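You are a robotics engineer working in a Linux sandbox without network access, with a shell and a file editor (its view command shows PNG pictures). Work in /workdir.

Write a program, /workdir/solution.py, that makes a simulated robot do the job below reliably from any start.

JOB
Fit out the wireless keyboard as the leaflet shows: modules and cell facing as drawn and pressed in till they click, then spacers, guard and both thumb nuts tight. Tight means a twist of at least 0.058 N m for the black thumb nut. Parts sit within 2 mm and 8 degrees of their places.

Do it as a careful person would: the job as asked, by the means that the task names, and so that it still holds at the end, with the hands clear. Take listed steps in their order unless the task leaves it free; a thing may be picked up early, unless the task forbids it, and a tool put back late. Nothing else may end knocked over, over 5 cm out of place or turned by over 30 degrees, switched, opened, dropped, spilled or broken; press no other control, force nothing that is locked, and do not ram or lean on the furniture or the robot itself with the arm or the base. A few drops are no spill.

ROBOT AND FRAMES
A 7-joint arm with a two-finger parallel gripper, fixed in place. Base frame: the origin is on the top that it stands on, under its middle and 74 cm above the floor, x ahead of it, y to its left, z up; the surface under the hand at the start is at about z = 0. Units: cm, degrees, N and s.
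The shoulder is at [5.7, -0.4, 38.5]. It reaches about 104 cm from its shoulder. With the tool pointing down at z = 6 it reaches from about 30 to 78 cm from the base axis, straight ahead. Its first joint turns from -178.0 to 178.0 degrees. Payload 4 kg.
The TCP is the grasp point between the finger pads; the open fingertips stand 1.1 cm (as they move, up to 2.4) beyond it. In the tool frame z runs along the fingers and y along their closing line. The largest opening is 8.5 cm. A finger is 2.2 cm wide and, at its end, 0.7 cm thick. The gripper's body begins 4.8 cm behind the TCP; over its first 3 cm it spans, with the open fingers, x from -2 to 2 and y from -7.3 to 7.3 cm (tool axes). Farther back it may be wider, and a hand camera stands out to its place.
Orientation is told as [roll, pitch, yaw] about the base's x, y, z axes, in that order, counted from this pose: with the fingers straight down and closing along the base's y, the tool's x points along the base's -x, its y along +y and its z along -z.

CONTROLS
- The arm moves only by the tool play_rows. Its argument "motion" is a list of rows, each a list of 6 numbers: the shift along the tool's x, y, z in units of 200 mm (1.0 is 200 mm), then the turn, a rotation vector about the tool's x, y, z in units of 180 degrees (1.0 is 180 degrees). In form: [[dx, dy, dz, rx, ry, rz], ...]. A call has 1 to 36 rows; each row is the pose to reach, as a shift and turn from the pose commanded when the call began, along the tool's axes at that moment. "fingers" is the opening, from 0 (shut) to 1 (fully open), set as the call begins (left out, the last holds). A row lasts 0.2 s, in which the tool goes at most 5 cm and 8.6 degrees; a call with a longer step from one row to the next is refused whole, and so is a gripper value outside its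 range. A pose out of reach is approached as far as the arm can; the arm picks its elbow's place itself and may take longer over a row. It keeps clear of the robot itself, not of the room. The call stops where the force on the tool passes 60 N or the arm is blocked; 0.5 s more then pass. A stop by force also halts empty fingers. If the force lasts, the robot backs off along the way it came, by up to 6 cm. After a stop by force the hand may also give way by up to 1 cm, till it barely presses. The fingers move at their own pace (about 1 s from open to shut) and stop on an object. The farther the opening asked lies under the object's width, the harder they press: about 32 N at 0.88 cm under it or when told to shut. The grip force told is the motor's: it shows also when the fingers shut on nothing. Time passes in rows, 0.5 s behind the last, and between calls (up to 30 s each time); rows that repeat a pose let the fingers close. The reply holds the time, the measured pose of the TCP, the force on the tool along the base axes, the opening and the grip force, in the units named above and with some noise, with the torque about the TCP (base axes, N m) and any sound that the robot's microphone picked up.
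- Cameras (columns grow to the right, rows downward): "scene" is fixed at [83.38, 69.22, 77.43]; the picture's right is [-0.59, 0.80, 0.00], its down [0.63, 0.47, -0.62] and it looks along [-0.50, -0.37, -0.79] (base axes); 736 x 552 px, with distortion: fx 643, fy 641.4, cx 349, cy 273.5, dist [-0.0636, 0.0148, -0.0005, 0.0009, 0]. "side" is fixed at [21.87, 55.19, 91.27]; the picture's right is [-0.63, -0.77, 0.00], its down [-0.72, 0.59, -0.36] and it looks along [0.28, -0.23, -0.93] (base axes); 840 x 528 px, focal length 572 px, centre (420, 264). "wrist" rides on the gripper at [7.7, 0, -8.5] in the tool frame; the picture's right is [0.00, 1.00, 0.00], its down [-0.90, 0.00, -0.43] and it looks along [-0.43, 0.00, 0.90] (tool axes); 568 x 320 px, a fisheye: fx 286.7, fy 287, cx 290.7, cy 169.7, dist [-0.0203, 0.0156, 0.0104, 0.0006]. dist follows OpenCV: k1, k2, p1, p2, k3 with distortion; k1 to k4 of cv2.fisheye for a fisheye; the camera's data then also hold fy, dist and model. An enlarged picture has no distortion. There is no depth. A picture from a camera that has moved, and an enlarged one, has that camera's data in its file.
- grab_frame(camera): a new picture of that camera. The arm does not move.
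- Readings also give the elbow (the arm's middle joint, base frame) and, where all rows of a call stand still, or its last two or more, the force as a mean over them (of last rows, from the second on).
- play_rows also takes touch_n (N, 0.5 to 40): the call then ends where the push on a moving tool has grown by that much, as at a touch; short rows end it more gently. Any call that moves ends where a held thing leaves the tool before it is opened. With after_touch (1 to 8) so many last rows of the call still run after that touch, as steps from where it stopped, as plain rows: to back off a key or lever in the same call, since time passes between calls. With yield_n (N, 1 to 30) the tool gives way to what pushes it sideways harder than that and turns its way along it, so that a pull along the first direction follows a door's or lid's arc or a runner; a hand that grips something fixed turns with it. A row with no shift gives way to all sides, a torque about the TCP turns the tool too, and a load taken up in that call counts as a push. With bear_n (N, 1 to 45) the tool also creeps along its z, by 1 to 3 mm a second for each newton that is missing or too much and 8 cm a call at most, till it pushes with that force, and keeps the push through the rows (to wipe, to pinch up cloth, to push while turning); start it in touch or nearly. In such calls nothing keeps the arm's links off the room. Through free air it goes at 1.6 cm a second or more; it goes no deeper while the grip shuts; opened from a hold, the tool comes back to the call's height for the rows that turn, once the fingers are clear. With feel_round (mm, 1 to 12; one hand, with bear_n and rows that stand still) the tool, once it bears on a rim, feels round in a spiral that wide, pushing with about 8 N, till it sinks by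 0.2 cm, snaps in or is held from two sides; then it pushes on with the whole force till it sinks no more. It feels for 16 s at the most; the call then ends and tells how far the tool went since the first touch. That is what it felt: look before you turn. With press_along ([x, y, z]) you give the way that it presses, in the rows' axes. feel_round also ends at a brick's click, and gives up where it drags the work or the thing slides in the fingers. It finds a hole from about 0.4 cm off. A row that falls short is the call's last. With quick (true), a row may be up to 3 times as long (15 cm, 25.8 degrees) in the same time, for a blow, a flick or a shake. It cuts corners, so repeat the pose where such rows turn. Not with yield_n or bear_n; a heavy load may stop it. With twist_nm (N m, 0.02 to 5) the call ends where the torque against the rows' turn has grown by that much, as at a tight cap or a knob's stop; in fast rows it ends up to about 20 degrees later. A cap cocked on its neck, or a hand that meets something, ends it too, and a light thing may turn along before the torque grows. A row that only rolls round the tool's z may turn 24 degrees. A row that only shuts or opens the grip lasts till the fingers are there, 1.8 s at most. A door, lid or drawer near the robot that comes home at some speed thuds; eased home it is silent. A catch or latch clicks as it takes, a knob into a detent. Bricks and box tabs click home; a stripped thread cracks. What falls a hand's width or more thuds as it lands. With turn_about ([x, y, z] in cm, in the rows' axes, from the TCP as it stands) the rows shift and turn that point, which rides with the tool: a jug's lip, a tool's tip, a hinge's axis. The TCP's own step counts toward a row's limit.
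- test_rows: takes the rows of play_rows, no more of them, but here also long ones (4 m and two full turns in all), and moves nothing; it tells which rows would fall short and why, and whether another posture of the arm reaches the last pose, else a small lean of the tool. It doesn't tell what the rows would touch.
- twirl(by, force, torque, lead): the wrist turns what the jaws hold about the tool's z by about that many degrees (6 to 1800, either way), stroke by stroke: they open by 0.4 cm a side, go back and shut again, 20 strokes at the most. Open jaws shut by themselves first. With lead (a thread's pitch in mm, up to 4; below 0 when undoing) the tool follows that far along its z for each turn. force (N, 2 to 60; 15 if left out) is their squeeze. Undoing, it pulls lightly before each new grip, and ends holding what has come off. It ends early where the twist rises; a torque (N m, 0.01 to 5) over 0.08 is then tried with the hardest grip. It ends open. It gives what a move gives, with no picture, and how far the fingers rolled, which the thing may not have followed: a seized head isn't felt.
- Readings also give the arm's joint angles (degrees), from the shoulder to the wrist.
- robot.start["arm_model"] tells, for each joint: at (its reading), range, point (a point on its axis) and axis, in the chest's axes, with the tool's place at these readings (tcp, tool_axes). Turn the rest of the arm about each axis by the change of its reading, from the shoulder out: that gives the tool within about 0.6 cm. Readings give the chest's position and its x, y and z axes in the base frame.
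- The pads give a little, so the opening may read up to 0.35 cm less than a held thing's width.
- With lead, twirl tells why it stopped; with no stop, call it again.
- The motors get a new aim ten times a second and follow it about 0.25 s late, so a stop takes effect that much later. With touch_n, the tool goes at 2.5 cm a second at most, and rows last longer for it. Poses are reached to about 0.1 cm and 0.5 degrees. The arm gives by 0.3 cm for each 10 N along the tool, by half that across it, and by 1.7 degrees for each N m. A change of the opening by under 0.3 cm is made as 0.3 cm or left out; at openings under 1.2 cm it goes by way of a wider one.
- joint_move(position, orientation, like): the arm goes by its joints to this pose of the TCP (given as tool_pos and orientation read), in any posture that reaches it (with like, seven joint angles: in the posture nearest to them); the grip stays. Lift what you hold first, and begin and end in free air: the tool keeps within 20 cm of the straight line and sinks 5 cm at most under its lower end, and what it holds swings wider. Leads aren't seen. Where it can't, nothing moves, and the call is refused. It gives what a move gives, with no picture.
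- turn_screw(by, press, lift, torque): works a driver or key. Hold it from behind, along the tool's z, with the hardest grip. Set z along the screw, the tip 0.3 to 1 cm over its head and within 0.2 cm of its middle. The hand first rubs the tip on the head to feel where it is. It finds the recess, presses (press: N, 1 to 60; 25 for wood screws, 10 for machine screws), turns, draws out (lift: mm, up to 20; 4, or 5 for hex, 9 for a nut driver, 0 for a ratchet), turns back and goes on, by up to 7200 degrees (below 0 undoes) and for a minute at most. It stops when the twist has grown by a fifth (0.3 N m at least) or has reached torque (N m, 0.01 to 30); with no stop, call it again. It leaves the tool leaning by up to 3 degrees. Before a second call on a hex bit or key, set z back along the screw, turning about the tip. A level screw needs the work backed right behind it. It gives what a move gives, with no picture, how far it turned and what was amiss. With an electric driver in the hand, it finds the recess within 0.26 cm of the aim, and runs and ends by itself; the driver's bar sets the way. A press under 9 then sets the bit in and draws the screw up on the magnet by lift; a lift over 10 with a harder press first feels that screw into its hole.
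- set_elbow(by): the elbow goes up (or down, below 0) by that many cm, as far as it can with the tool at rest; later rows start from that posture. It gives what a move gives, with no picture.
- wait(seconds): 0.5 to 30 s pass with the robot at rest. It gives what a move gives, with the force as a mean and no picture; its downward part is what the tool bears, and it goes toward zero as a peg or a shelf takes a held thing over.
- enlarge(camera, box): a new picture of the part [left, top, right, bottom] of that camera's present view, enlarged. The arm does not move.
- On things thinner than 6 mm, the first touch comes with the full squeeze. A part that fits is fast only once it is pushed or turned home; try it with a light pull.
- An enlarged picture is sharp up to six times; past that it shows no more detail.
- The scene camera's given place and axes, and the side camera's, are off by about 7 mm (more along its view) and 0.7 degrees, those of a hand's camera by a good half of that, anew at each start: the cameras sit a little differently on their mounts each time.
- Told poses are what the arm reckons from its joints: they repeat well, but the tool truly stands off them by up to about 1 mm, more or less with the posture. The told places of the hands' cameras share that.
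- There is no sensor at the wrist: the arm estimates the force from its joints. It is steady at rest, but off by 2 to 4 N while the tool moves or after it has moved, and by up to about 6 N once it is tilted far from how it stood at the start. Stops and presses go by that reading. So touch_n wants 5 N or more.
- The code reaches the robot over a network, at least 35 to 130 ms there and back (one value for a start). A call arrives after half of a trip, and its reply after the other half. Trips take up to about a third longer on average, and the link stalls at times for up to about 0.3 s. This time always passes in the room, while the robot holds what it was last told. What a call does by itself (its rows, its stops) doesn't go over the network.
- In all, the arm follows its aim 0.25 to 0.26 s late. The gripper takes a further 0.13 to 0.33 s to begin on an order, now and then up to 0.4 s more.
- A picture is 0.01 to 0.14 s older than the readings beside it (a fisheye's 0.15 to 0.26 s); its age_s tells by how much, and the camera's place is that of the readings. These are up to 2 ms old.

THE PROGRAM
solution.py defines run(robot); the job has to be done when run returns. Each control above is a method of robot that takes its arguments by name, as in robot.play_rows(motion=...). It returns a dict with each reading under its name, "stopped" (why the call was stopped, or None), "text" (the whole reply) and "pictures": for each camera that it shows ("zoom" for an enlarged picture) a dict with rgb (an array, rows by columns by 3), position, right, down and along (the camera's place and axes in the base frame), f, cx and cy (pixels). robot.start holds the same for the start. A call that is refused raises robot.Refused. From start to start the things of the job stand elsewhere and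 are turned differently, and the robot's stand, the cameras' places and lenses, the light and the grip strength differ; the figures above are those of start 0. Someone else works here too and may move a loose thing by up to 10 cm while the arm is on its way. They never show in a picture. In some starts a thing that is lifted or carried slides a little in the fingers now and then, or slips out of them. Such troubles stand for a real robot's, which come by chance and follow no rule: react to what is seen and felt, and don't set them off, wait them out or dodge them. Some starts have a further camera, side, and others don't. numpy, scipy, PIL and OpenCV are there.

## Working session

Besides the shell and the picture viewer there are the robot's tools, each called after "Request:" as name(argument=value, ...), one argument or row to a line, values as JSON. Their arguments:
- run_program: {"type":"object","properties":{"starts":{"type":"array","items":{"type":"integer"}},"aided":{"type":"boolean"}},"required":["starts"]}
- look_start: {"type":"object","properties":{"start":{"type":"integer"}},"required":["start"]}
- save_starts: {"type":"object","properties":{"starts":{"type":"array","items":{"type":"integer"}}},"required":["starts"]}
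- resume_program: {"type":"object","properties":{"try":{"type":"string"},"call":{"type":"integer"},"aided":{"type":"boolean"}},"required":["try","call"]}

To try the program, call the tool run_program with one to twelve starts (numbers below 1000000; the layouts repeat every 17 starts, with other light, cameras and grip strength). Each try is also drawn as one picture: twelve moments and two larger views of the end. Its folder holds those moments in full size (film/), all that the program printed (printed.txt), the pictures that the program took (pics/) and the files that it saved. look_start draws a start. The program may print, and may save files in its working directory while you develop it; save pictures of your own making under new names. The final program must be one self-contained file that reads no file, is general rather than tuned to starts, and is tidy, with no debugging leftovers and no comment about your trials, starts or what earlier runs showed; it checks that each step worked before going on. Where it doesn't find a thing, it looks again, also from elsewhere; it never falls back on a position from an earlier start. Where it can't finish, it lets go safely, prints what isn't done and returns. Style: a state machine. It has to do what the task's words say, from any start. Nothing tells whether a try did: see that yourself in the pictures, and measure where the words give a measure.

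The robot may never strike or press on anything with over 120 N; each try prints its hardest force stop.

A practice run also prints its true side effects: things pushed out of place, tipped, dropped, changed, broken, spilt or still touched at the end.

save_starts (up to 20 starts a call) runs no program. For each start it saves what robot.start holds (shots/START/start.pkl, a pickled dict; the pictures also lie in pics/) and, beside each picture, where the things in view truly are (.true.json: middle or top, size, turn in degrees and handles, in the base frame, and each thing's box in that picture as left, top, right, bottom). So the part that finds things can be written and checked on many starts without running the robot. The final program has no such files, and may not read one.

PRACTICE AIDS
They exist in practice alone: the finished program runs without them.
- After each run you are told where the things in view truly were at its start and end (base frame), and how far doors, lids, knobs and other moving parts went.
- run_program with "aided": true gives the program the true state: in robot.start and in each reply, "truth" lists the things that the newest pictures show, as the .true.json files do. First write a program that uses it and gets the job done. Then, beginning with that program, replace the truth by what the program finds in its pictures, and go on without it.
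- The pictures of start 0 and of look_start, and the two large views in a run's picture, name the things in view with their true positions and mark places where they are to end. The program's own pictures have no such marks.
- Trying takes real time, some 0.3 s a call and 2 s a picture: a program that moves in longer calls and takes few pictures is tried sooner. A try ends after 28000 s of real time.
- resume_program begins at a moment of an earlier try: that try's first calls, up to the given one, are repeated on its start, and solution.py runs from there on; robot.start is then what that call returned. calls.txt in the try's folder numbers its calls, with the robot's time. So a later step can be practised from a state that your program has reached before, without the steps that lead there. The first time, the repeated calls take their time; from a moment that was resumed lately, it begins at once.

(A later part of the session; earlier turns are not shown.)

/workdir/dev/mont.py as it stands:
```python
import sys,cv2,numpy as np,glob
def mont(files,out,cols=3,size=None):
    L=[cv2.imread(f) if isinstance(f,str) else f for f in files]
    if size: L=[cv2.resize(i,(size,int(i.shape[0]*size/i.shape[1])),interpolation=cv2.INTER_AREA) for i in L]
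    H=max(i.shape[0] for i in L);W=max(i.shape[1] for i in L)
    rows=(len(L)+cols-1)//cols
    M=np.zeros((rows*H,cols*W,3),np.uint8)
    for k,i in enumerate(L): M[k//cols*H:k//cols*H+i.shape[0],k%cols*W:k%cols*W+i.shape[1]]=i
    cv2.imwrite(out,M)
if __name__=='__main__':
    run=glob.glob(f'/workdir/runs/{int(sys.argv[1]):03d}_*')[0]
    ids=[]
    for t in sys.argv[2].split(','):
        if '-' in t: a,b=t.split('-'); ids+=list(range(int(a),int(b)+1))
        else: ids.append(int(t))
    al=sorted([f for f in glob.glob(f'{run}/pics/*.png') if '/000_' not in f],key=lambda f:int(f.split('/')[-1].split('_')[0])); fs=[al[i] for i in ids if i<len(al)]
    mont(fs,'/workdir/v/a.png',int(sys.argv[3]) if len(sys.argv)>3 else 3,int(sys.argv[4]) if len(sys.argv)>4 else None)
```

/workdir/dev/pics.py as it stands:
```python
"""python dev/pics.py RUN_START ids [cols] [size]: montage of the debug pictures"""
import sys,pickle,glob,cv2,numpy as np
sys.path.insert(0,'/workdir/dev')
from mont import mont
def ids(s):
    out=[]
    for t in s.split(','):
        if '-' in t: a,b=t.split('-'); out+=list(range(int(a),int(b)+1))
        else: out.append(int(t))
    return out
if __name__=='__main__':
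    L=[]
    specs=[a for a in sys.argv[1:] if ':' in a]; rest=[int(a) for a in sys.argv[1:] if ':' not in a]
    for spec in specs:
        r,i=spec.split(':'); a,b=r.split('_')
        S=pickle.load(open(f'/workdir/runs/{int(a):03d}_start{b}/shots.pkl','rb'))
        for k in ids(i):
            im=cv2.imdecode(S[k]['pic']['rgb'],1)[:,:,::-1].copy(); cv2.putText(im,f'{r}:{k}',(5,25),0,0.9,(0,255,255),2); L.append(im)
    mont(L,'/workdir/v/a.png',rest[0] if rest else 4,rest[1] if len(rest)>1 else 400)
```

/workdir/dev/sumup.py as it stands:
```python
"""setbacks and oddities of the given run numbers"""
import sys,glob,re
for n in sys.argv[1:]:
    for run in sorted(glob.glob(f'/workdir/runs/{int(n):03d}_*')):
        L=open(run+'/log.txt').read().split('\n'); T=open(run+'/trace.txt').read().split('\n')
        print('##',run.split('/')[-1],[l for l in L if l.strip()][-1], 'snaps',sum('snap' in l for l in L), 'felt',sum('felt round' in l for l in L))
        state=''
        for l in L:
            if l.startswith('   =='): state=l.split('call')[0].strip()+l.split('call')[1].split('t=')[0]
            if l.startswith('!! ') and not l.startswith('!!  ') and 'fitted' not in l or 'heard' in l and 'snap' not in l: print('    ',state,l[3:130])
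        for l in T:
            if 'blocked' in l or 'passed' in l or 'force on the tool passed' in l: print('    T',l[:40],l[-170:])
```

Request:
run_program(
  starts=[114,115,116,117,118,119,120,121,122,123,124,125],
)

```text
start 114: the program ran to its end; ended at 1381 s after 583 calls; force stops 0; side effects: none; picture: runs/049_start114/film.png
truly, at the start (base frame, cm): clear guard plate middle [49.3, 14.4, 1.9], turned 45.0 degrees; brass spacer middle [67.4, 14.5, 2.0], turned 134.0 degrees; brass spacer middle [58.1, 25.2, 2.0], turned 61.0 degrees; blue controller module middle [37.4, 4.2, 1.6], turned -153.0 degrees; red radio module middle [31.7, -11.5, 0.9], turned -141.0 degrees; purple display module middle [45.7, -13.2, 1.6], turned -75.0 degrees; green cell middle [48.9, -4.9, 1.7], turned 28.0 degrees; black thumb nut middle [64.8, 17.0, 1.7], turned 175.0 degrees; black thumb nut middle [81.3, 13.8, 0.7], turned 90.0 degrees; wireless keyboard middle [58.3, 5.4, 3.0], turned 45.0 degrees; green kit board middle [55.3, 8.3, 1.0], turned 45.0 degrees
truly, at the end (base frame, cm): clear guard plate middle [55.7, 7.9, 4.3], turned 45.0 degrees; brass spacer middle [62.4, 14.6, 3.2], turned 105.0 degrees; brass spacer middle [49.1, 1.2, 3.2], turned 45.0 degrees; blue controller module middle [54.6, 6.8, 3.0], turned 45.0 degrees; red radio module middle [57.3, 9.5, 2.9], turned 45.0 degrees; purple display module middle [60.0, 12.2, 2.9], turned 45.0 degrees; green cell middle [51.6, 3.8, 3.1], turned 45.0 degrees; black thumb nut middle [62.4, 14.6, 5.1], turned 145.0 degrees; black thumb nut middle [49.1, 1.3, 5.1], turned 43.0 degrees; wireless keyboard middle [58.3, 5.4, 3.0], turned 45.0 degrees; green kit board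 middle [55.3, 8.3, 1.0], turned 45.0 degrees; leaflet middle [35.4, 23.3, 13.3], turned 40.0 degrees
The keyboard is fitted out.

start 115: the program ran to its end; ended at 1217 s after 483 calls; force stops 0; side effects: none; picture: runs/049_start115/film.png
truly, at the start (base frame, cm): clear guard plate middle [38.7, 10.8, 1.9], turned 45.0 degrees; brass spacer middle [58.6, 10.1, 2.0], turned 62.0 degrees; brass spacer middle [62.4, 20.7, 2.0], turned 56.0 degrees; blue controller module middle [26.3, 2.1, 1.6], turned -167.0 degrees; red radio module middle [32.6, -10.8, 1.6], turned 75.0 degrees; purple display module middle [35.4, -18.4, 1.6], turned 73.0 degrees; green cell middle [39.0, -11.2, 1.7], turned -13.0 degrees; black thumb nut middle [56.9, 26.8, 1.7], turned -74.0 degrees; black thumb nut middle [55.2, 13.2, 1.7], turned -22.0 degrees; leaflet middle [28.2, 25.7, 13.3], turned 46.0 degrees; wireless keyboard middle [47.7, 1.8, 3.0], turned 45.0 degrees; green kit board middle [44.7, 4.8, 1.0], turned 45.0 degrees
truly, at the end (base frame, cm): clear guard plate middle [45.2, 4.4, 4.3], turned 45.0 degrees; brass spacer middle [51.9, 11.1, 3.2], turned 45.0 degrees; brass spacer middle [38.6, -2.2, 3.2], turned 45.0 degrees; blue controller module middle [44.0, 3.3, 2.9], turned 45.0 degrees; red radio module middle [46.8, 6.0, 2.9], turned 45.0 degrees; purple display module middle [49.4, 8.7, 2.9], turned 45.0 degrees; green cell middle [41.1, 0.3, 3.1], turned 45.0 degrees; black thumb nut middle [38.5, -2.2, 5.1], turned -111.0 degrees; black thumb nut middle [51.8, 11.1, 5.1], turned -70.0 degrees; wireless keyboard middle [47.7, 1.9, 3.0], turned 45.0 degrees; green kit board middle [44.7, 4.8, 1.0], turned 45.0 degrees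; leaflet middle [28.2, 25.7, 13.3], turned 46.0 degrees
set_down: the blue module does not stand on its seat
The keyboard is fitted out.

start 116: the program ran to its end; ended at 1232 s after 502 calls; force stops 0; side effects: none; picture: runs/049_start116/film.png
truly, at the start (base frame, cm): clear guard plate middle [45.0, 24.7, 1.9], turned 180.0 degrees; brass spacer middle [25.4, 43.3, 2.0], turned -25.0 degrees; brass spacer middle [24.1, 25.0, 2.0], turned -142.0 degrees; blue controller module middle [58.7, 24.9, 1.6], turned -118.0 degrees; red radio module middle [67.8, 44.2, 1.6], turned -46.0 degrees; purple display module middle [65.5, 27.1, 1.6], turned 32.0 degrees; green cell middle [59.2, 40.8, 1.7], turned 109.0 degrees; black thumb nut middle [22.4, 19.0, 0.8], turned -77.0 degrees; black thumb nut middle [29.3, 38.2, 1.7], turned 167.0 degrees; green kit board middle [45.0, 33.2, 1.0], turned 180.0 degrees; wireless keyboard middle [45.0, 37.4, 3.0], turned 180.0 degrees; leaflet middle [53.5, 6.8, 13.3], turned 173.0 degrees
truly, at the end (base frame, cm): clear guard plate middle [45.0, 33.8, 4.3], turned 180.0 degrees; brass spacer middle [35.6, 33.9, 3.2], turned -1.0 degrees; brass spacer middle [54.4, 33.8, 3.2], turned -180.0 degrees; blue controller module middle [46.6, 33.8, 3.0], turned 180.0 degrees; red radio module middle [42.7, 33.8, 2.9], turned 180.0 degrees; purple display module middle [39.0, 33.8, 2.9], turned 180.0 degrees; green cell middle [50.8, 33.8, 3.1], turned 180.0 degrees; black thumb nut middle [54.4, 33.8, 5.1], turned -174.0 degrees; black thumb nut middle [35.6, 33.8, 5.1], turned 128.0 degrees; wireless keyboard middle [45.0, 37.4, 3.0], turned 180.0 degrees; green kit board middle [45.0,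 33.2, 1.0], turned 180.0 degrees; leaflet middle [53.5, 6.8, 13.3], turned 173.0 degrees
The keyboard is fitted out.

start 117: the program ran to its end; ended at 1230 s after 514 calls; force stops 0; side effects: none; picture: runs/049_start117/film.png
truly, at the start (base frame, cm): clear guard plate middle [29.7, 45.0, 1.9], turned 90.0 degrees; brass spacer middle [30.6, 65.5, 2.0], turned -84.0 degrees; brass spacer middle [24.2, 60.5, 0.5], turned 90.0 degrees; blue controller module middle [28.4, 31.3, 1.6], turned 110.0 degrees; red radio module middle [38.6, 24.8, 1.6], turned -117.0 degrees; purple display module middle [33.3, 14.8, 0.7], turned -4.0 degrees; green cell middle [42.8, 30.7, 1.7], turned -178.0 degrees; black thumb nut middle [37.5, 64.5, 1.7], turned -155.0 degrees; black thumb nut middle [41.1, 65.8, 1.7], turned 76.0 degrees; wireless keyboard middle [42.4, 45.0, 3.0], turned 90.0 degrees; green kit board middle [38.2, 45.0, 1.0], turned 90.0 degrees; leaflet middle [12.0, 35.2, 13.3], turned 83.0 degrees
truly, at the end (base frame, cm): clear guard plate middle [38.8, 45.0, 4.3], turned 90.0 degrees; brass spacer middle [38.8, 35.6, 3.2], turned -90.0 degrees; brass spacer middle [38.8, 54.3, 3.2], turned 90.0 degrees; blue controller module middle [38.8, 43.4, 3.0], turned 90.0 degrees; red radio module middle [38.8, 47.3, 2.9], turned 90.0 degrees; purple display module middle [38.8, 51.0, 2.9], turned 90.0 degrees; green cell middle [38.8, 39.2, 3.1], turned 90.0 degrees; black thumb nut middle [38.8, 54.4, 5.1], turned 178.0 degrees; black thumb nut middle [38.8, 35.6, 5.1], turned 43.0 degrees; wireless keyboard middle [42.4, 45.0, 3.0], turned 90.0 degrees; green kit board middle [38.2, 45.0, 1.0], turned 90.0 degrees;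 leaflet middle [12.0, 35.2, 13.3], turned 83.0 degrees
The keyboard is fitted out.

start 118: the program ran to its end; ended at 1046 s after 411 calls; force stops 0; side effects: none; picture: runs/049_start118/film.png
truly, at the start (base frame, cm): clear guard plate middle [42.2, 21.4, 1.9], turned 45.0 degrees; brass spacer middle [53.8, 31.3, 2.0], turned 65.0 degrees; brass spacer middle [62.5, 27.9, 2.0], turned 46.0 degrees; blue controller module middle [36.8, -2.0, 1.6], turned 94.0 degrees; red radio module middle [41.8, -4.7, 1.6], turned -50.0 degrees; purple display module middle [33.7, -7.8, 1.6], turned 166.0 degrees; green cell middle [45.9, -0.8, 1.7], turned -124.0 degrees; black thumb nut middle [67.7, 24.8, 1.7], turned -55.0 degrees; black thumb nut middle [54.4, 37.5, 1.7], turned -10.0 degrees; wireless keyboard middle [51.2, 12.5, 3.0], turned 45.0 degrees; green kit board middle [48.2, 15.4, 1.0], turned 45.0 degrees
truly, at the end (base frame, cm): clear guard plate middle [48.7, 15.0, 4.3], turned 45.0 degrees; brass spacer middle [42.0, 8.4, 3.2], turned 105.0 degrees; brass spacer middle [55.3, 21.7, 3.2], turned 45.0 degrees; blue controller module middle [47.5, 13.9, 3.0], turned 45.0 degrees; red radio module middle [50.3, 16.7, 2.9], turned 45.0 degrees; purple display module middle [52.9, 19.3, 2.9], turned 45.0 degrees; green cell middle [44.5, 10.9, 3.1], turned 45.0 degrees; black thumb nut middle [55.3, 21.7, 5.1], turned -84.0 degrees; black thumb nut middle [42.0, 8.4, 5.1], turned -46.0 degrees; wireless keyboard middle [51.2, 12.5, 3.0], turned 45.0 degrees; green kit board middle [48.2, 15.4, 1.0], turned 45.0 degrees; leaflet middle [26.3, 29.9, 13.3], turned 45.0 degrees
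The keyboard is fitted out.

start 119: the program ran to its end; ended at 1237 s after 516 calls; force stops 0; side effects: none; picture: runs/049_start119/film.png
truly, at the start (base frame, cm): clear guard plate middle [45.0, 24.7, 1.9], turned 180.0 degrees; brass spacer middle [31.9, 31.4, 2.0], turned -162.0 degrees; brass spacer middle [31.8, 38.6, 2.0], turned -14.0 degrees; blue controller module middle [65.9, 43.3, 1.6], turned 28.0 degrees; red radio module middle [61.1, 24.4, 1.6], turned -95.0 degrees; purple display module middle [66.6, 18.6, 0.6], turned 94.0 degrees; green cell middle [58.6, 32.2, 1.7], turned -168.0 degrees; black thumb nut middle [21.4, 44.3, 1.7], turned -78.0 degrees; black thumb nut middle [32.2, 35.1, 1.7], turned 78.0 degrees; leaflet middle [45.2, 6.6, 13.3], turned -176.0 degrees; green kit board middle [45.0, 33.2, 1.0], turned 180.0 degrees; wireless keyboard middle [45.0, 37.4, 3.0], turned 180.0 degrees
truly, at the end (base frame, cm): clear guard plate middle [45.1, 33.8, 4.3], turned -180.0 degrees; brass spacer middle [54.4, 33.8, 3.2], turned 180.0 degrees; brass spacer middle [35.6, 33.9, 3.2], turned -30.0 degrees; blue controller module middle [46.6, 33.8, 3.0], turned -180.0 degrees; red radio module middle [42.7, 33.9, 2.9], turned 180.0 degrees; purple display module middle [39.0, 33.8, 2.9], turned -180.0 degrees; green cell middle [50.8, 33.8, 3.1], turned -180.0 degrees; black thumb nut middle [35.6, 33.8, 5.1], turned -113.0 degrees; black thumb nut middle [54.4, 33.8, 5.1], turned 17.0 degrees; wireless keyboard middle [45.0, 37.4, 3.0], turned -180.0 degrees; green kit board middle [45.0, 33.2, 1.0], turned -180.0 degrees; leaflet middle [45.2, 6.6, 13.3], turned -176.0 degrees
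check: the right spacer does not look seated
The keyboard is fitted out.

start 120: the program ran to its end; ended at 1145 s after 483 calls; force stops 0; side effects: none; picture: runs/049_start120/film.png
truly, at the start (base frame, cm): clear guard plate middle [45.0, 24.7, 1.9], turned 180.0 degrees; brass spacer middle [27.9, 22.9, 2.0], turned 25.0 degrees; brass spacer middle [20.6, 41.6, 2.0], turned 60.0 degrees; blue controller module middle [65.1, 42.6, 1.6], turned -6.0 degrees; red radio module middle [59.3, 23.9, 1.6], turned 10.0 degrees; purple display module middle [70.6, 41.0, 1.6], turned 88.0 degrees; green cell middle [59.4, 36.9, 1.7], turned 11.0 degrees; black thumb nut middle [29.1, 43.0, 1.7], turned 169.0 degrees; black thumb nut middle [21.6, 32.4, 1.7], turned 159.0 degrees; wireless keyboard middle [45.0, 37.4, 3.0], turned 180.0 degrees; green kit board middle [45.0, 33.2, 1.0], turned 180.0 degrees
truly, at the end (base frame, cm): clear guard plate middle [45.1, 33.8, 4.3], turned 180.0 degrees; brass spacer middle [54.5, 33.8, 3.2], turned 0.0 degrees; brass spacer middle [35.7, 33.8, 3.2], turned 60.0 degrees; blue controller module middle [46.6, 33.8, 3.0], turned 180.0 degrees; red radio module middle [42.7, 33.8, 2.9], turned 180.0 degrees; purple display module middle [39.0, 33.8, 2.9], turned 180.0 degrees; green cell middle [50.8, 33.8, 3.1], turned 180.0 degrees; black thumb nut middle [35.6, 33.8, 5.1], turned 134.0 degrees; black thumb nut middle [54.4, 33.8, 5.1], turned 122.0 degrees; wireless keyboard middle [45.0, 37.4, 3.0], turned 180.0 degrees; green kit board middle [45.0, 33.2, 1.0], turned 180.0 degrees; leaflet middle [53.6, 6.2, 13.3], turned -171.0 degrees
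bring: stopped in row 5: the held thing left the tool; the commanded pose is now the measured one
The keyboard is fitted out.

start 121: the program ran to its end; ended at 1205 s after 509 calls; force stops 0; side effects: none; picture: runs/049_start121/film.png
truly, at the start (base frame, cm): clear guard plate middle [49.3, 14.4, 1.9], turned 45.0 degrees; brass spacer middle [56.1, 28.6, 0.5], turned 21.0 degrees; brass spacer middle [80.4, 17.6, 2.0], turned 76.0 degrees; blue controller module middle [38.3, -6.3, 1.6], turned 161.0 degrees; red radio module middle [52.7, -13.8, 0.6], turned 138.0 degrees; purple display module middle [44.6, -6.9, 1.6], turned 55.0 degrees; green cell middle [45.8, -0.8, 1.7], turned -146.0 degrees; black thumb nut middle [67.2, 31.1, 1.7], turned -34.0 degrees; black thumb nut middle [69.8, 25.0, 1.7], turned -58.0 degrees; green plug middle [16.3, -35.4, 0.5], turned 45.0 degrees; green cable middle [19.6, -45.7, 0.3]; second keyboard half middle [4.6, -31.0, 2.1], turned 45.0 degrees; green plug middle [9.2, -42.5, 0.5], turned 45.0 degrees
truly, at the end (base frame, cm): clear guard plate middle [55.8, 7.9, 4.3], turned 45.0 degrees; brass spacer middle [49.1, 1.3, 3.2], turned 164.0 degrees; brass spacer middle [62.4, 14.6, 3.2], turned 105.0 degrees; blue controller module middle [54.6, 6.8, 3.0], turned 45.0 degrees; red radio module middle [57.4, 9.6, 2.9], turned 45.0 degrees; purple display module middle [60.0, 12.2, 2.9], turned 45.0 degrees; green cell middle [51.6, 3.8, 3.1], turned 45.0 degrees; black thumb nut middle [49.1, 1.3, 5.1], turned -80.0 degrees; black thumb nut middle [62.4, 14.6, 5.1], turned -76.0 degrees; wireless keyboard middle [58.3, 5.4, 3.0], turned 45.0 degrees; green kit board middle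 [55.3, 8.4, 1.0], turned 45.0 degrees; leaflet middle [37.0, 27.3, 13.3], turned 43.0 degrees
The keyboard is fitted out.

start 122: the program ran to its end; ended at 1133 s after 468 calls; force stops 0; side effects: none; picture: runs/049_start122/film.png
truly, at the start (base frame, cm): clear guard plate middle [45.0, 24.7, 1.9], turned 180.0 degrees; brass spacer middle [30.2, 43.6, 2.0], turned -84.0 degrees; brass spacer middle [32.7, 30.2, 2.0], turned 75.0 degrees; blue controller module middle [66.5, 43.7, 1.6], turned 13.0 degrees; red radio module middle [66.5, 26.6, 1.6], turned 127.0 degrees; purple display module middle [67.1, 34.2, 1.6], turned -102.0 degrees; green cell middle [60.1, 42.8, 1.7], turned -130.0 degrees; black thumb nut middle [24.4, 33.9, 1.7], turned -14.0 degrees; black thumb nut middle [20.9, 33.6, 1.7], turned 41.0 degrees; wireless keyboard middle [45.0, 37.4, 3.0], turned 180.0 degrees; green kit board middle [45.0, 33.2, 1.0], turned 180.0 degrees; leaflet middle [51.7, 7.6, 13.3], turned -176.0 degrees
truly, at the end (base frame, cm): clear guard plate middle [45.0, 33.8, 4.3], turned 180.0 degrees; brass spacer middle [35.6, 33.8, 3.2], turned -60.0 degrees; brass spacer middle [54.4, 33.8, 3.2], turned 60.0 degrees; blue controller module middle [46.6, 33.8, 3.0], turned 180.0 degrees; red radio module middle [42.7, 33.8, 2.9], turned 180.0 degrees; purple display module middle [39.0, 33.8, 2.9], turned 180.0 degrees; green cell middle [50.8, 33.8, 3.1], turned 180.0 degrees; black thumb nut middle [35.6, 33.8, 5.1], turned -65.0 degrees; black thumb nut middle [54.4, 33.8, 5.1], turned 4.0 degrees; wireless keyboard middle [45.0, 37.4, 3.0], turned 180.0 degrees; green kit board middle [45.0, 33.2, 1.0], turned 180.0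 degrees; leaflet middle [51.7, 7.6, 13.3], turned -176.0 degrees
line_up: the right thumb nut has slid in the fingers
The keyboard is fitted out.

start 123: the program ran to its end; ended at 1248 s after 544 calls; force stops 0; side effects: none; picture: runs/049_start123/film.png
truly, at the start (base frame, cm): clear guard plate middle [49.3, 14.4, 1.9], turned 45.0 degrees; brass spacer middle [74.2, 18.0, 2.0], turned 69.0 degrees; brass spacer middle [67.3, 16.0, 2.0], turned -175.0 degrees; blue controller module middle [32.9, 1.1, 1.6], turned -7.0 degrees; red radio module middle [45.7, -13.9, 1.6], turned 49.0 degrees; purple display module middle [40.4, -19.8, 0.6], turned -98.0 degrees; green cell middle [46.6, -5.4, 1.7], turned -64.0 degrees; black thumb nut middle [75.5, 23.1, 1.7], turned -21.0 degrees; black thumb nut middle [71.1, 25.0, 1.7], turned 65.0 degrees; leaflet middle [45.5, 33.9, 13.3], turned 39.0 degrees; green kit board middle [55.3, 8.4, 1.0], turned 45.0 degrees; wireless keyboard middle [58.3, 5.4, 3.0], turned 45.0 degrees
truly, at the end (base frame, cm): clear guard plate middle [55.7, 7.9, 4.3], turned 45.0 degrees; brass spacer middle [49.1, 1.2, 3.2], turned 45.0 degrees; brass spacer middle [62.3, 14.6, 3.2], turned -165.0 degrees; blue controller module middle [54.5, 6.8, 3.0], turned 45.0 degrees; red radio module middle [57.3, 9.5, 2.9], turned 45.0 degrees; purple display module middle [59.9, 12.2, 2.9], turned 45.0 degrees; green cell middle [51.6, 3.8, 3.1], turned 45.0 degrees; black thumb nut middle [49.1, 1.2, 5.1], turned -50.0 degrees; black thumb nut middle [62.3, 14.6, 5.1], turned 29.0 degrees; wireless keyboard middle [58.2, 5.4, 3.0], turned 45.0 degrees; green kit board middle [55.3, 8.4, 1.0], turned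 45.0 degrees; leaflet middle [45.5, 33.9, 13.3], turned 39.0 degrees
bring: stopped in row 3: the held thing left the tool; the commanded pose is now the measured one
pick: the red module is not where it was
check: the right spacer does not look seated
The keyboard is fitted out.

start 124: the program ran to its end; ended at 1165 s after 495 calls; force stops 0; side effects: none; picture: runs/049_start124/film.png
truly, at the start (base frame, cm): clear guard plate middle [49.3, 14.4, 1.9], turned 45.0 degrees; brass spacer middle [61.7, 32.0, 1.1], turned 171.0 degrees; brass spacer middle [73.5, 13.0, 2.0], turned 27.0 degrees; blue controller module middle [41.3, -2.4, 1.6], turned -127.0 degrees; red radio module middle [39.1, 2.8, 1.6], turned -81.0 degrees; purple display module middle [30.8, 1.6, 1.0], turned -92.0 degrees; green cell middle [45.8, -6.9, 1.7], turned 45.0 degrees; black thumb nut middle [68.2, 22.6, 1.7], turned 153.0 degrees; black thumb nut middle [68.9, 12.7, 1.7], turned -41.0 degrees; wireless keyboard middle [58.3, 5.4, 3.0], turned 45.0 degrees; green kit board middle [55.3, 8.4, 1.0], turned 45.0 degrees
truly, at the end (base frame, cm): clear guard plate middle [55.7, 7.9, 4.3], turned 45.0 degrees; brass spacer middle [49.1, 1.3, 3.2], turned -135.0 degrees; brass spacer middle [62.4, 14.6, 3.2], turned 45.0 degrees; blue controller module middle [54.6, 6.8, 3.0], turned 45.0 degrees; red radio module middle [57.4, 9.6, 2.9], turned 45.0 degrees; purple display module middle [60.0, 12.2, 2.9], turned 45.0 degrees; green cell middle [51.6, 3.8, 3.1], turned 44.0 degrees; black thumb nut middle [49.1, 1.3, 5.1], turned 110.0 degrees; black thumb nut middle [62.4, 14.6, 5.1], turned -74.0 degrees; wireless keyboard middle [58.3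, 5.4, 3.0], turned 45.0 degrees; green kit board middle [55.3, 8.4, 1.0], turned 45.0 degrees; leaflet middle [43.5, 32.6, 13.3], turned 42.0 degrees
The keyboard is fitted out.

start 125: the program ran to its end; ended at 1022 s after 408 calls; force stops 0; side effects: none; picture: runs/049_start125/film.png
truly, at the start (base frame, cm): clear guard plate middle [29.7, 40.0, 1.9], turned 90.0 degrees; brass spacer middle [37.4, 58.0, 2.0], turned -144.0 degrees; brass spacer middle [26.0, 64.3, 1.0], turned -140.0 degrees; blue controller module middle [47.6, 18.2, 1.6], turned 38.0 degrees; red radio module middle [34.7, 25.1, 1.6], turned 151.0 degrees; purple display module middle [26.9, 22.1, 1.6], turned 53.0 degrees; green cell middle [42.2, 22.5, 1.7], turned 90.0 degrees; black thumb nut middle [34.2, 53.1, 1.7], turned -143.0 degrees; black thumb nut middle [30.2, 59.7, 1.7], turned 63.0 degrees; wireless keyboard middle [42.4, 40.0, 3.0], turned 90.0 degrees; green kit board middle [38.2, 40.0, 1.0], turned 90.0 degrees; leaflet middle [11.5, 42.4, 13.3], turned 86.0 degrees
truly, at the end (base frame, cm): clear guard plate middle [38.9, 40.0, 4.3], turned 90.0 degrees; brass spacer middle [38.8, 30.7, 3.2], turned -150.0 degrees; brass spacer middle [38.9, 49.4, 3.2], turned -150.0 degrees; blue controller module middle [38.8, 38.4, 3.0], turned 90.0 degrees; red radio module middle [38.8, 42.3, 2.9], turned 90.0 degrees; purple display module middle [38.8, 46.0, 2.9], turned 90.0 degrees; green cell middle [38.8, 34.2, 3.1], turned 90.0 degrees; black thumb nut middle [38.8, 49.4, 5.1], turned 172.0 degrees; black thumb nut middle [38.8, 30.6, 5.1], turned 27.0 degrees; wireless keyboard middle [42.4, 40.0, 3.0], turned 90.0 degrees;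 green kit board middle [38.2, 40.0, 1.0], turned 90.0 degrees; leaflet middle [11.5, 42.4, 13.3], turned 86.0 degrees
The keyboard is fitted out.
```

```bash
cd /workdir; python dev/sumup.py 49 | cut -c1-150; for s in 119 123; do grep -n -B12 -A8 "does not look seated" runs/049_start$s/log.txt | cut -c1-170; done
```

```text
## 049_start114 !! The keyboard is fitted out. snaps 4 felt 0
## 049_start115 !! The keyboard is fitted out. snaps 4 felt 0
     == [10] 151 set_down blue module  set_down: the blue module does not stand on its seat
## 049_start116 !! The keyboard is fitted out. snaps 4 felt 0
## 049_start117 !! The keyboard is fitted out. snaps 4 felt 1
## 049_start118 !! The keyboard is fitted out. snaps 4 felt 0
## 049_start119 !! The keyboard is fitted out. snaps 4 felt 0
     == [56] 407 check right spacer  check: the right spacer does not look seated
## 049_start120 !! The keyboard is fitted out. snaps 4 felt 0
     == [27] 249 bring purple module  bring: stopped in row 5: the held thing left the tool; the commanded pose is now the measured one
## 049_start121 !! The keyboard is fitted out. snaps 4 felt 0
## 049_start122 !! The keyboard is fitted out. snaps 4 felt 0
     == [70] 420 line_up right thumb nut  line_up: the right thumb nut has slid in the fingers
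## 049_start123 !! The keyboard is fitted out. snaps 4 felt 0
     == [5] 112 bring blue module  bring: stopped in row 3: the held thing left the tool; the commanded pose is now the measured one
     == [19] 193 pick red module  pick: the red module is not where it was
     == [60] 410 check right spacer  check: the right spacer does not look seated
## 049_start124 !! The keyboard is fitted out. snaps 4 felt 0
## 049_start125 !! The keyboard is fitted out. snaps 4 felt 0
158-   shut 1.17 35.1 (pic 81)
159-   held support 0.91 [ 0.02  0.05 -0.03  0.12 -0.33  1.28]
160-   == [53] call 391 bring right spacer t=675
161-   == [54] call 393 line_up right spacer t=678 (pic 82)
162-   held support 0.90 [ 0.02 -0.   -0.02  0.11  0.18  0.43] (pic 83)
163-   held support 0.92 [-0.    0.   -0.   -0.06 -0.24 -0.15] (pic 84)
164-   keyboard support 0.93 [-0.02 -0.04  0.01] [ 0.02 -0.01  0.01  0.    0.01 -0.01]
165-   == [55] call 403 set_down right spacer t=690
166-   touch True landing 0 [-0.    0.03  0.06 -0.18 -0.04  0.16]
167-   == [56] call 407 check right spacer t=700 (pic 85)
168-   stands support 0.35 [ 0.06  0.04  0.    0.43 -0.34 -0.56] (pic 86) (pic 87)
169-   stands support 0.37 [-0.05  0.03 -0.12  0.46 -0.05 -6.73]
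170:!! check: the right spacer does not look seated
171-   == [57] call 415 recover right spacer t=706
172-   == [58] call 415 locate right spacer t=706 (pic 88) (pic 89)
173-   examine right spacer: credit 0.67 support 0.84 tilt 180 yaw 0 [35.64 33.91  3.18] 1
174-   == [59] call 421 end_step right spacer t=711
175-   == [60] call 421 begin_step guard t=711
176-   == [61] call 421 pick guard t=711
177-   grasp width 5.4 open 6.5 lean 0 work 0.0 cost 0.00 (pic 90)
178-   hover support 0.87 [ 0.02 -0.    0.01  0.05  0.06 -0.05]
168-   shut 1.18 38.2 (pic 88)
169-   held support 0.90 [ 0.02  0.   -0.03  0.15 -0.3  -0.86]
170-   == [57] call 396 bring right spacer t=665
171-   == [58] call 398 line_up right spacer t=668 (pic 89)
172-   held support 0.89 [ 0.02  0.   -0.02 -0.13  0.25 -0.39] (pic 90)
173-   held support 0.90 [-0.   -0.   -0.01  0.09 -0.23  0.16] (pic 91)
174-   keyboard support 0.91 [-0.03 -0.01 -0.01] [-0.01  0.01 -0.01 -0.01 -0.    0.04]
175-   == [59] call 406 set_down right spacer t=677
176-   touch True landing 0 [-0.03 -0.02  0.05  0.24 -0.04  0.23]
177-   == [60] call 410 check right spacer t=687 (pic 92)
178-   stands support 0.38 [ 0.11 -0.05  0.01  0.04  0.09 -5.84] (pic 93) (pic 94)
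179-   stands support 0.31 [ 0.02 -0.03 -0.04  0.13 -0.02 -3.29]
180:!! check: the right spacer does not look seated
181-   == [61] call 418 recover right spacer t=694
182-   == [62] call 418 locate right spacer t=694 (pic 95) (pic 96)
183-   examine right spacer: credit 0.56 support 0.89 tilt 180 yaw 165 [62.38 14.53  3.22] 1
184-   == [63] call 424 end_step right spacer t=699
185-   == [64] call 424 begin_step guard t=699
186-   == [65] call 424 pick guard t=699
187-   grasp width 5.4 open 6.5 lean 0 work 0.0 cost 0.00 (pic 97)
188-   hover support 0.88 [ 0.01  0.03 -0.   -0.02 -0.14 -0.16]
```

```bash
cd /workdir; grep -n -B20 -A18 "does not stand" runs/049_start115/log.txt | cut -c1-170;  grep -n -B12 -A28 "has slid" runs/049_start122/log.txt | cut -c1-170
```

```text
21-   test 28 every row is in reach
22-   lay work 1.0 then 0.06 lean 15 [13.5   8.5   1.88] 1 (pic 35)
23-   held support 0.96 [-0.    0.    0.   -0.07 -0.04 -0.08]
24-   == [6] call 122 locate blue module t=258 (pic 36) (pic 37)
25-   examine blue module: credit 5.28 support 0.90 tilt 0 yaw -150 [48.16 20.42  1.88] 1
26-   == [7] call 128 pick blue module t=265
27-   grasp width 1.8 open 2.9 lean 0 work 0.0 cost 0.08 (pic 38)
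28-   hover support 0.94 [ 0.    0.02  0.01 -0.    0.11  0.07]
29-   shut 1.79 42.1 (pic 39)
30-   held support 0.92 [ 0.    0.06 -0.03 -0.37  0.41  0.7 ]
31-   == [8] call 138 bring blue module t=286
32-   == [9] call 141 line_up blue module t=295 (pic 40)
33-   held support 0.82 [ 0.   -0.   -0.   -0.05  0.03 -0.11] (pic 41)
34-   held support 0.80 [ 0.   -0.   -0.   -0.02  0.04 -0.02] (pic 42)
35-   keyboard support 0.89 [ 0.01 -0.03  0.  ] [ 0.01 -0.03  0.   -0.01  0.   -0.04]
36-   == [10] call 151 set_down blue module t=306
37-   touch True landing 0.43 [-0.    0.05  0.52 -0.19 -0.04  0.17]
38-   plug 16 [0.01 0.01 0.17] [-1.3, -0.4, 12.5]
39-   plug 22 [0.02 0.01 0.16] [-1.6, -0.1, 21.4] (pic 43)
40-   stands support 0.92 [ 0.03 -0.04 -0.2  -0.58 -0.63  0.04]
41:!! set_down: the blue module does not stand on its seat
42-   == [11] call 160 recover blue module t=320
43-   == [12] call 160 locate blue module t=320 (pic 44) (pic 45)
44-   examine blue module: credit 3.90 support 0.84 tilt 0 yaw 45 [44.01  3.26  3.39] 1
45-   == [13] call 166 press_home blue module t=328
46-   top 0.03
47-!!     ['heard: snap']
48-   bear 24 -0.25 [-4.1, -0.4, 24.2]
49-   eased -0.21 [0.2, 0.4, 3.4]
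50-   == [14] call 173 check blue module t=346 (pic 46)
51-   stands support 0.93 [ 0.02 -0.01 -0.02 -0.14 -0.18 -0.02]
52-   == [15] call 175 end_step blue module t=347
53-   == [16] call 175 begin_step red module t=347
54-   == [17] call 175 pick red module t=347
55-   grasp width 2.8 open 3.9 lean 5 work 1.0 cost 1.21 (pic 47)
56-   hover support 0.93 [-0.02 -0.05  0.01  0.23 -0.16  0.06]
57-   shut 2.79 43.1 (pic 48)
58-   held support 0.92 [-0.05 -0.   -0.05 -2.38 -0.38  0.57]
59-   == [18] call 191 lay_down red module t=370
186-   == [65] call 403 check left thumb nut t=849 (pic 90)
187-   stands support 0.70 [ 0.01 -0.    0.02 -0.2   0.36  0.05]
188-   == [66] call 405 end_step left thumb nut t=850
189-   == [67] call 405 begin_step right thumb nut t=850
190-   == [68] call 405 pick right thumb nut t=850
191-   grasp width 1.6 open 2.7 lean 0 work 0.0 cost 0.01 (pic 91)
192-   hover support 0.57 [ 0.01 -0.02  0.   -0.02  0.04  0.29]
193-   shut 1.58 25.5 (pic 92)
194-   held support 0.61 [ 0.03  0.02 -0.01  0.06 -0.47 -0.05]
195-   == [69] call 418 bring right thumb nut t=868
196-   == [70] call 420 line_up right thumb nut t=872 (pic 93)
197-   held support 0.68 [ 0.18 -0.01 -0.21  0.56  1.89 -0.13]
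198:!! line_up: the right thumb nut has slid in the fingers
199-   == [71] call 422 recover right thumb nut t=873
200-   == [72] call 423 lay_down right thumb nut t=875
201-   lay work 1.0 then 0.01 lean 1 [13.5  -0.5   1.88] 1 (pic 94)
202-   held support 0.75 [-0.    0.    0.    0.06  0.05 -0.08]
203-   touched 0.28
204-   == [73] call 431 locate right thumb nut t=889 (pic 95) (pic 96)
205-   examine right thumb nut: credit 1.67 support 0.79 tilt 0 yaw -136 [31.27 33.67  1.89] 1
206-   == [74] call 437 pick right thumb nut t=894
207-   grasp width 1.6 open 2.7 lean 0 work 0.0 cost 0.01 (pic 97)
208-   hover support 0.55 [0.01 0.01 0.   0.01 0.03 0.  ]
209-   shut 1.58 25.5 (pic 98)
210-   held support 0.64 [-0.02  0.04  0.   -0.26 -1.51 -0.06]
211-   == [75] call 448 bring right thumb nut t=911
212-   == [76] call 450 line_up right thumb nut t=914 (pic 99)
213-   held support 0.64 [ 0.01  0.   -0.01  0.04 -0.04 -0.14] (pic 100)
214-   held support 0.54 [ 0.01 -0.   -0.01  0.03  0.16 -0.11] (pic 101)
215-   keyboard support 0.79 [ 0.02 -0.01  0.01] [0.06 0.01 0.   0.   0.01 0.03]
216-   == [77] call 458 set_down right thumb nut t=922
217-   touch True landing 0.42 [-0.    0.01  0.39 -0.19  0.41  0.2 ]
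218-   == [78] call 459 tighten right thumb nut t=924
219-   twirl 720.0 None 7.53
220-   twirl 720.0 None 7.48
221-   twirl 720.0 None 7.29
222-   twirl 22.0 the twist at the wrist rose to the torque asked for 7.26
223-   twirl 2.0 the twist at the wrist rose to the torque asked for 7.24
224-   == [79] call 465 check right thumb nut t=1126 (pic 102)
225-   stands support 0.64 [-0.03 -0.04  0.02 -0.06 -0.03  0.64]
226-   == [80] call 467 end_step right thumb nut t=1127
```

```bash
cd /workdir; python dev/pics.py 49_119:80,81,83,85,88 49_123:87,88,90,92,95 5 380
```

```text
(no output)
```

View /workdir/v/a.png

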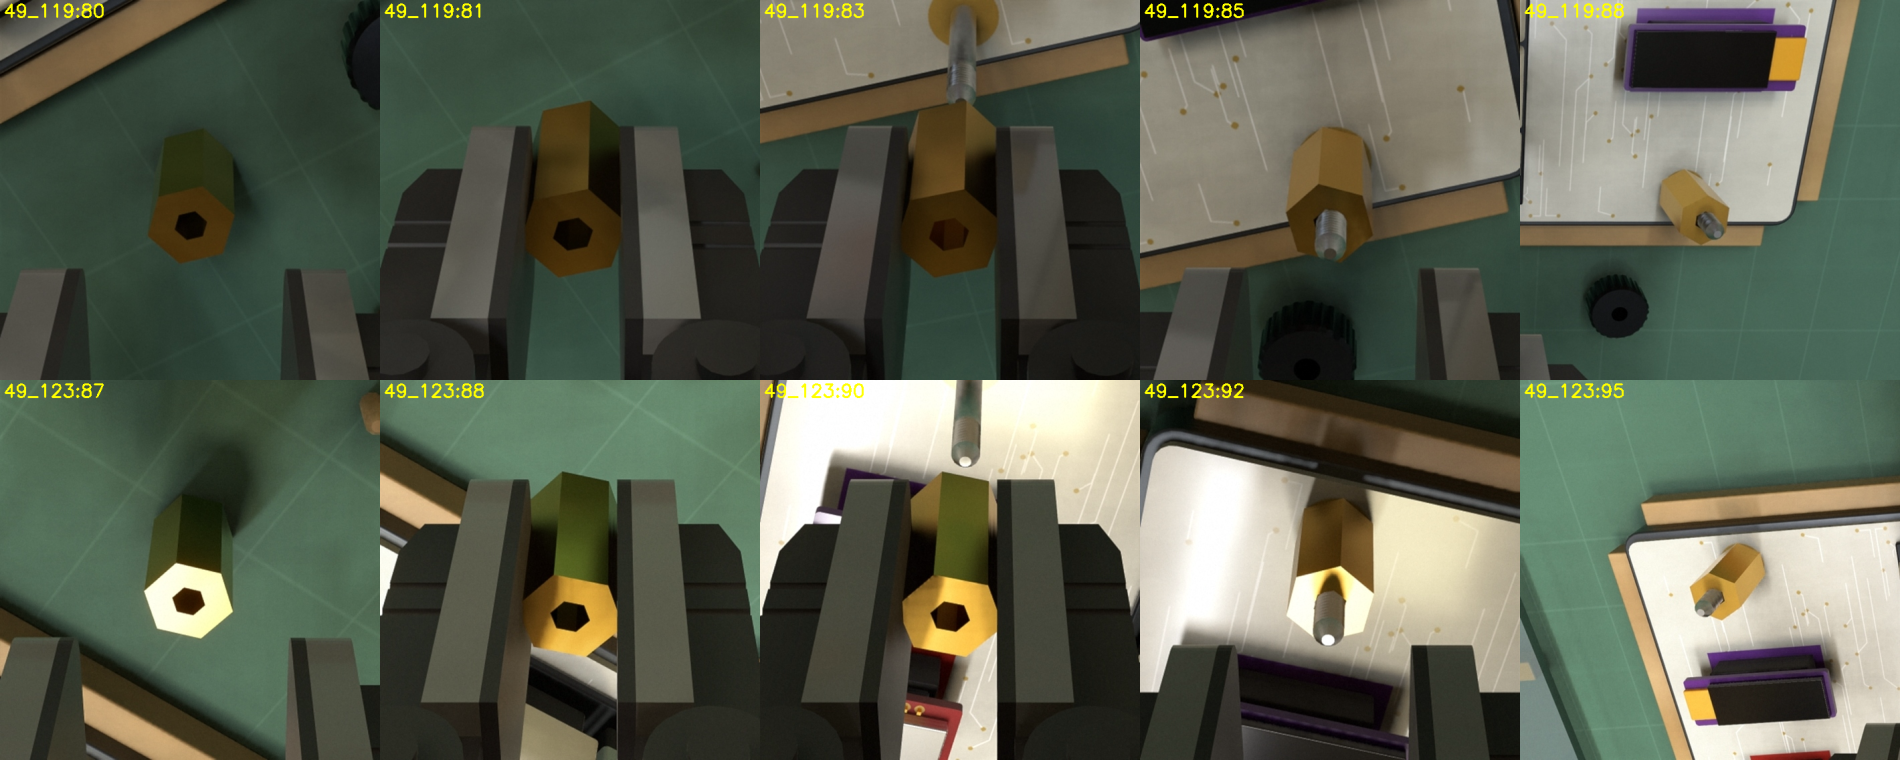

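```bash
cd /workdir; grep "examine" runs/03[67]_*/log.txt runs/04[19]_*/log.txt | sed 's/runs\///; s/\/log.txt: *examine//; s/(pic.*//' | awk '{for(i=1;i<=NF;i++) if($i=="credit") c=$(i+1); if (c<1.0) print}' | cut -c1-130; grep -h "examine" runs/03[67]_*/log.txt runs/04[19]_*/log.txt | wc -l; for k in "hover support" "held support" "keyboard support" "stands support"; do echo $k; grep -h "$k" runs/03[67]_*/log.txt runs/04[19]_*/log.txt | awk '{printf "%.1f\n", $3-0.049}' | sort -n | uniq -c | tr '\n' ';'; echo; done
```

```text
036_start10 red module: credit -0.07 support 0.05 tilt 108 yaw 160 [43.64 -6.13  1.68] 1 
036_start6 right spacer: credit 0.63 support 0.86 tilt 180 yaw 130 [26.02 64.29  1.01] 1 
036_start6 red module: credit 0.18 support 0.24 tilt 33 yaw -180 [32.7  22.08  1.06] 3 
036_start7 blue module: credit 0.79 support 0.68 tilt 73 yaw -29 [31.76 18.84  2.62] 2
036_start7 right spacer: credit 0.83 support 0.80 tilt 180 yaw 30 [33.21 58.43  2.04] 1
036_start7 right spacer: credit 0.52 support 0.89 tilt 180 yaw -164 [33.83 54.44  3.22] 1 
036_start7 right spacer: credit 0.98 support 0.71 tilt 0 yaw -104 [33.8  54.44  3.22] 2
036_start7 left thumb nut: credit 0.70 support 0.63 tilt 90 yaw 151 [26.13 59.46  1.83] 1
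037_start11 right spacer: credit 0.75 support 0.82 tilt 180 yaw 161 [54.68 29.7   1.98] 1 
037_start11 right thumb nut: credit 0.94 support 0.66 tilt 1 yaw -112 [60.26 21.64  1.9 ] 1 
037_start12 red module: credit 0.69 support 0.81 tilt 45 yaw -141 [ 31.52 -11.34   1.06] 1 
037_start12 left thumb nut: credit 0.67 support 0.66 tilt 90 yaw 31 [67.68 19.75  1.8 ] 1
037_start13 right thumb nut: credit 0.04 support 0.32 tilt 100 yaw 168 [56.3  22.19  1.58] 3 
037_start8 left thumb nut: credit 0.96 support 0.75 tilt 0 yaw -47 [69.02 14.44  1.91] 1
041_start105 left thumb nut: credit 0.73 support 0.75 tilt 0 yaw -129 [20.9  33.6   1.89] 1 
041_start108 left spacer: credit 0.93 support 0.87 tilt 180 yaw 10 [25.99 64.3   1.01] 1 
041_start109 left thumb nut: credit 0.73 support 0.61 tilt 90 yaw -30 [25.94 59.46  1.76] 1
041_start110 left spacer: credit -0.00 support 0.00 tilt 180 yaw -138 [70.89 18.41  2.02] 3 
041_start113 right spacer: credit 0.90 support 0.87 tilt 0 yaw -114 [57.83 33.23  1.99] 1 
041_start113 left thumb nut: credit -0.06 support 0.10 tilt 60 yaw 116 [57.28 19.28  5.31] 3 
049_start114 left thumb nut: credit -0.15 support 0.14 tilt 90 yaw -83 [67.18 14.5   1.77] 2 
049_start114 right thumb nut: credit -0.00 support 0.00 tilt 81 yaw 39 [58.57 15.97  2.28] 3 
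049_start114 right thumb nut: credit -0.00 support 0.00 tilt 70 yaw -99 [82.56 -2.21  0.73] 3 
049_start114 right thumb nut: credit -0.10 support 0.08 tilt 60 yaw -123 [56.72 27.63  0.82] 2 
049_start114 right thumb nut: credit -0.00 support 0.00 tilt 105 yaw -36 [60.99 33.32  0.26] 2 
049_start114 red module: credit 0.66 support 0.79 tilt 45 yaw -140 [ 31.48 -11.38   1.12] 1 
049_start114 left thumb nut: credit 0.60 support 0.47 tilt 90 yaw 30 [67.24 18.94  1.79] 1
049_start116 right spacer: credit 0.88 support 0.86 tilt 180 yaw 125 [25.4  43.37  2.04] 1 
049_start116 left thumb nut: credit 0.61 support 0.58 tilt 90 yaw 103 [22.58 19.12  0.77] 1 
049_start117 right thumb nut: credit -0.05 support 0.02 tilt 107 yaw -150 [37.79 64.21  1.51] 1 
049_start117 right thumb nut: credit -0.11 support 0.17 tilt 90 yaw -180 [24.53 60.6   0.79] 3 
049_start117 right thumb nut: credit -0.08 support 0.07 tilt 90 yaw -43 [22.28 56.54  0.78] 1 
049_start117 right thumb nut: credit -0.05 support 0.35 tilt 103 yaw 168 [47.92 54.81  1.53] 1 
049_start119 right spacer: credit 0.67 support 0.84 tilt 180 yaw 0 [35.64 33.91  3.18] 1
049_start121 left spacer: credit 0.93 support 0.92 tilt 180 yaw 90 [40.13  6.04  2.04] 1
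049_start122 left thumb nut: credit 0.80 support 0.78 tilt 0 yaw -52 [20.89 33.63  1.89] 1 
049_start122 red module: credit -0.04 support 0.24 tilt 91 yaw 149 [61.4  42.    1.17] 1 
049_start123 red module: credit -0.00 support 0.00 tilt 48 yaw 55 [ 49.38 -16.93   2.11] 3 
049_start123 right spacer: credit 0.56 support 0.89 tilt 180 yaw 165 [62.38 14.53  3.22] 1
452
hover support
      1 -0.0;      3 0.0;      1 0.1;      3 0.4;     47 0.5;     52 0.6;     50 0.7;     88 0.8;    197 0.9;
held support
      5 0.4;     96 0.5;    252 0.6;    255 0.7;    327 0.8;    235 0.9;     21 1.0;
keyboard support
     10 0.4;     32 0.5;     27 0.6;     29 0.7;     75 0.8;    154 0.9;
stands support
      6 0.3;      5 0.4;     10 0.5;     88 0.6;     96 0.7;    141 0.8;     94 0.9;
```

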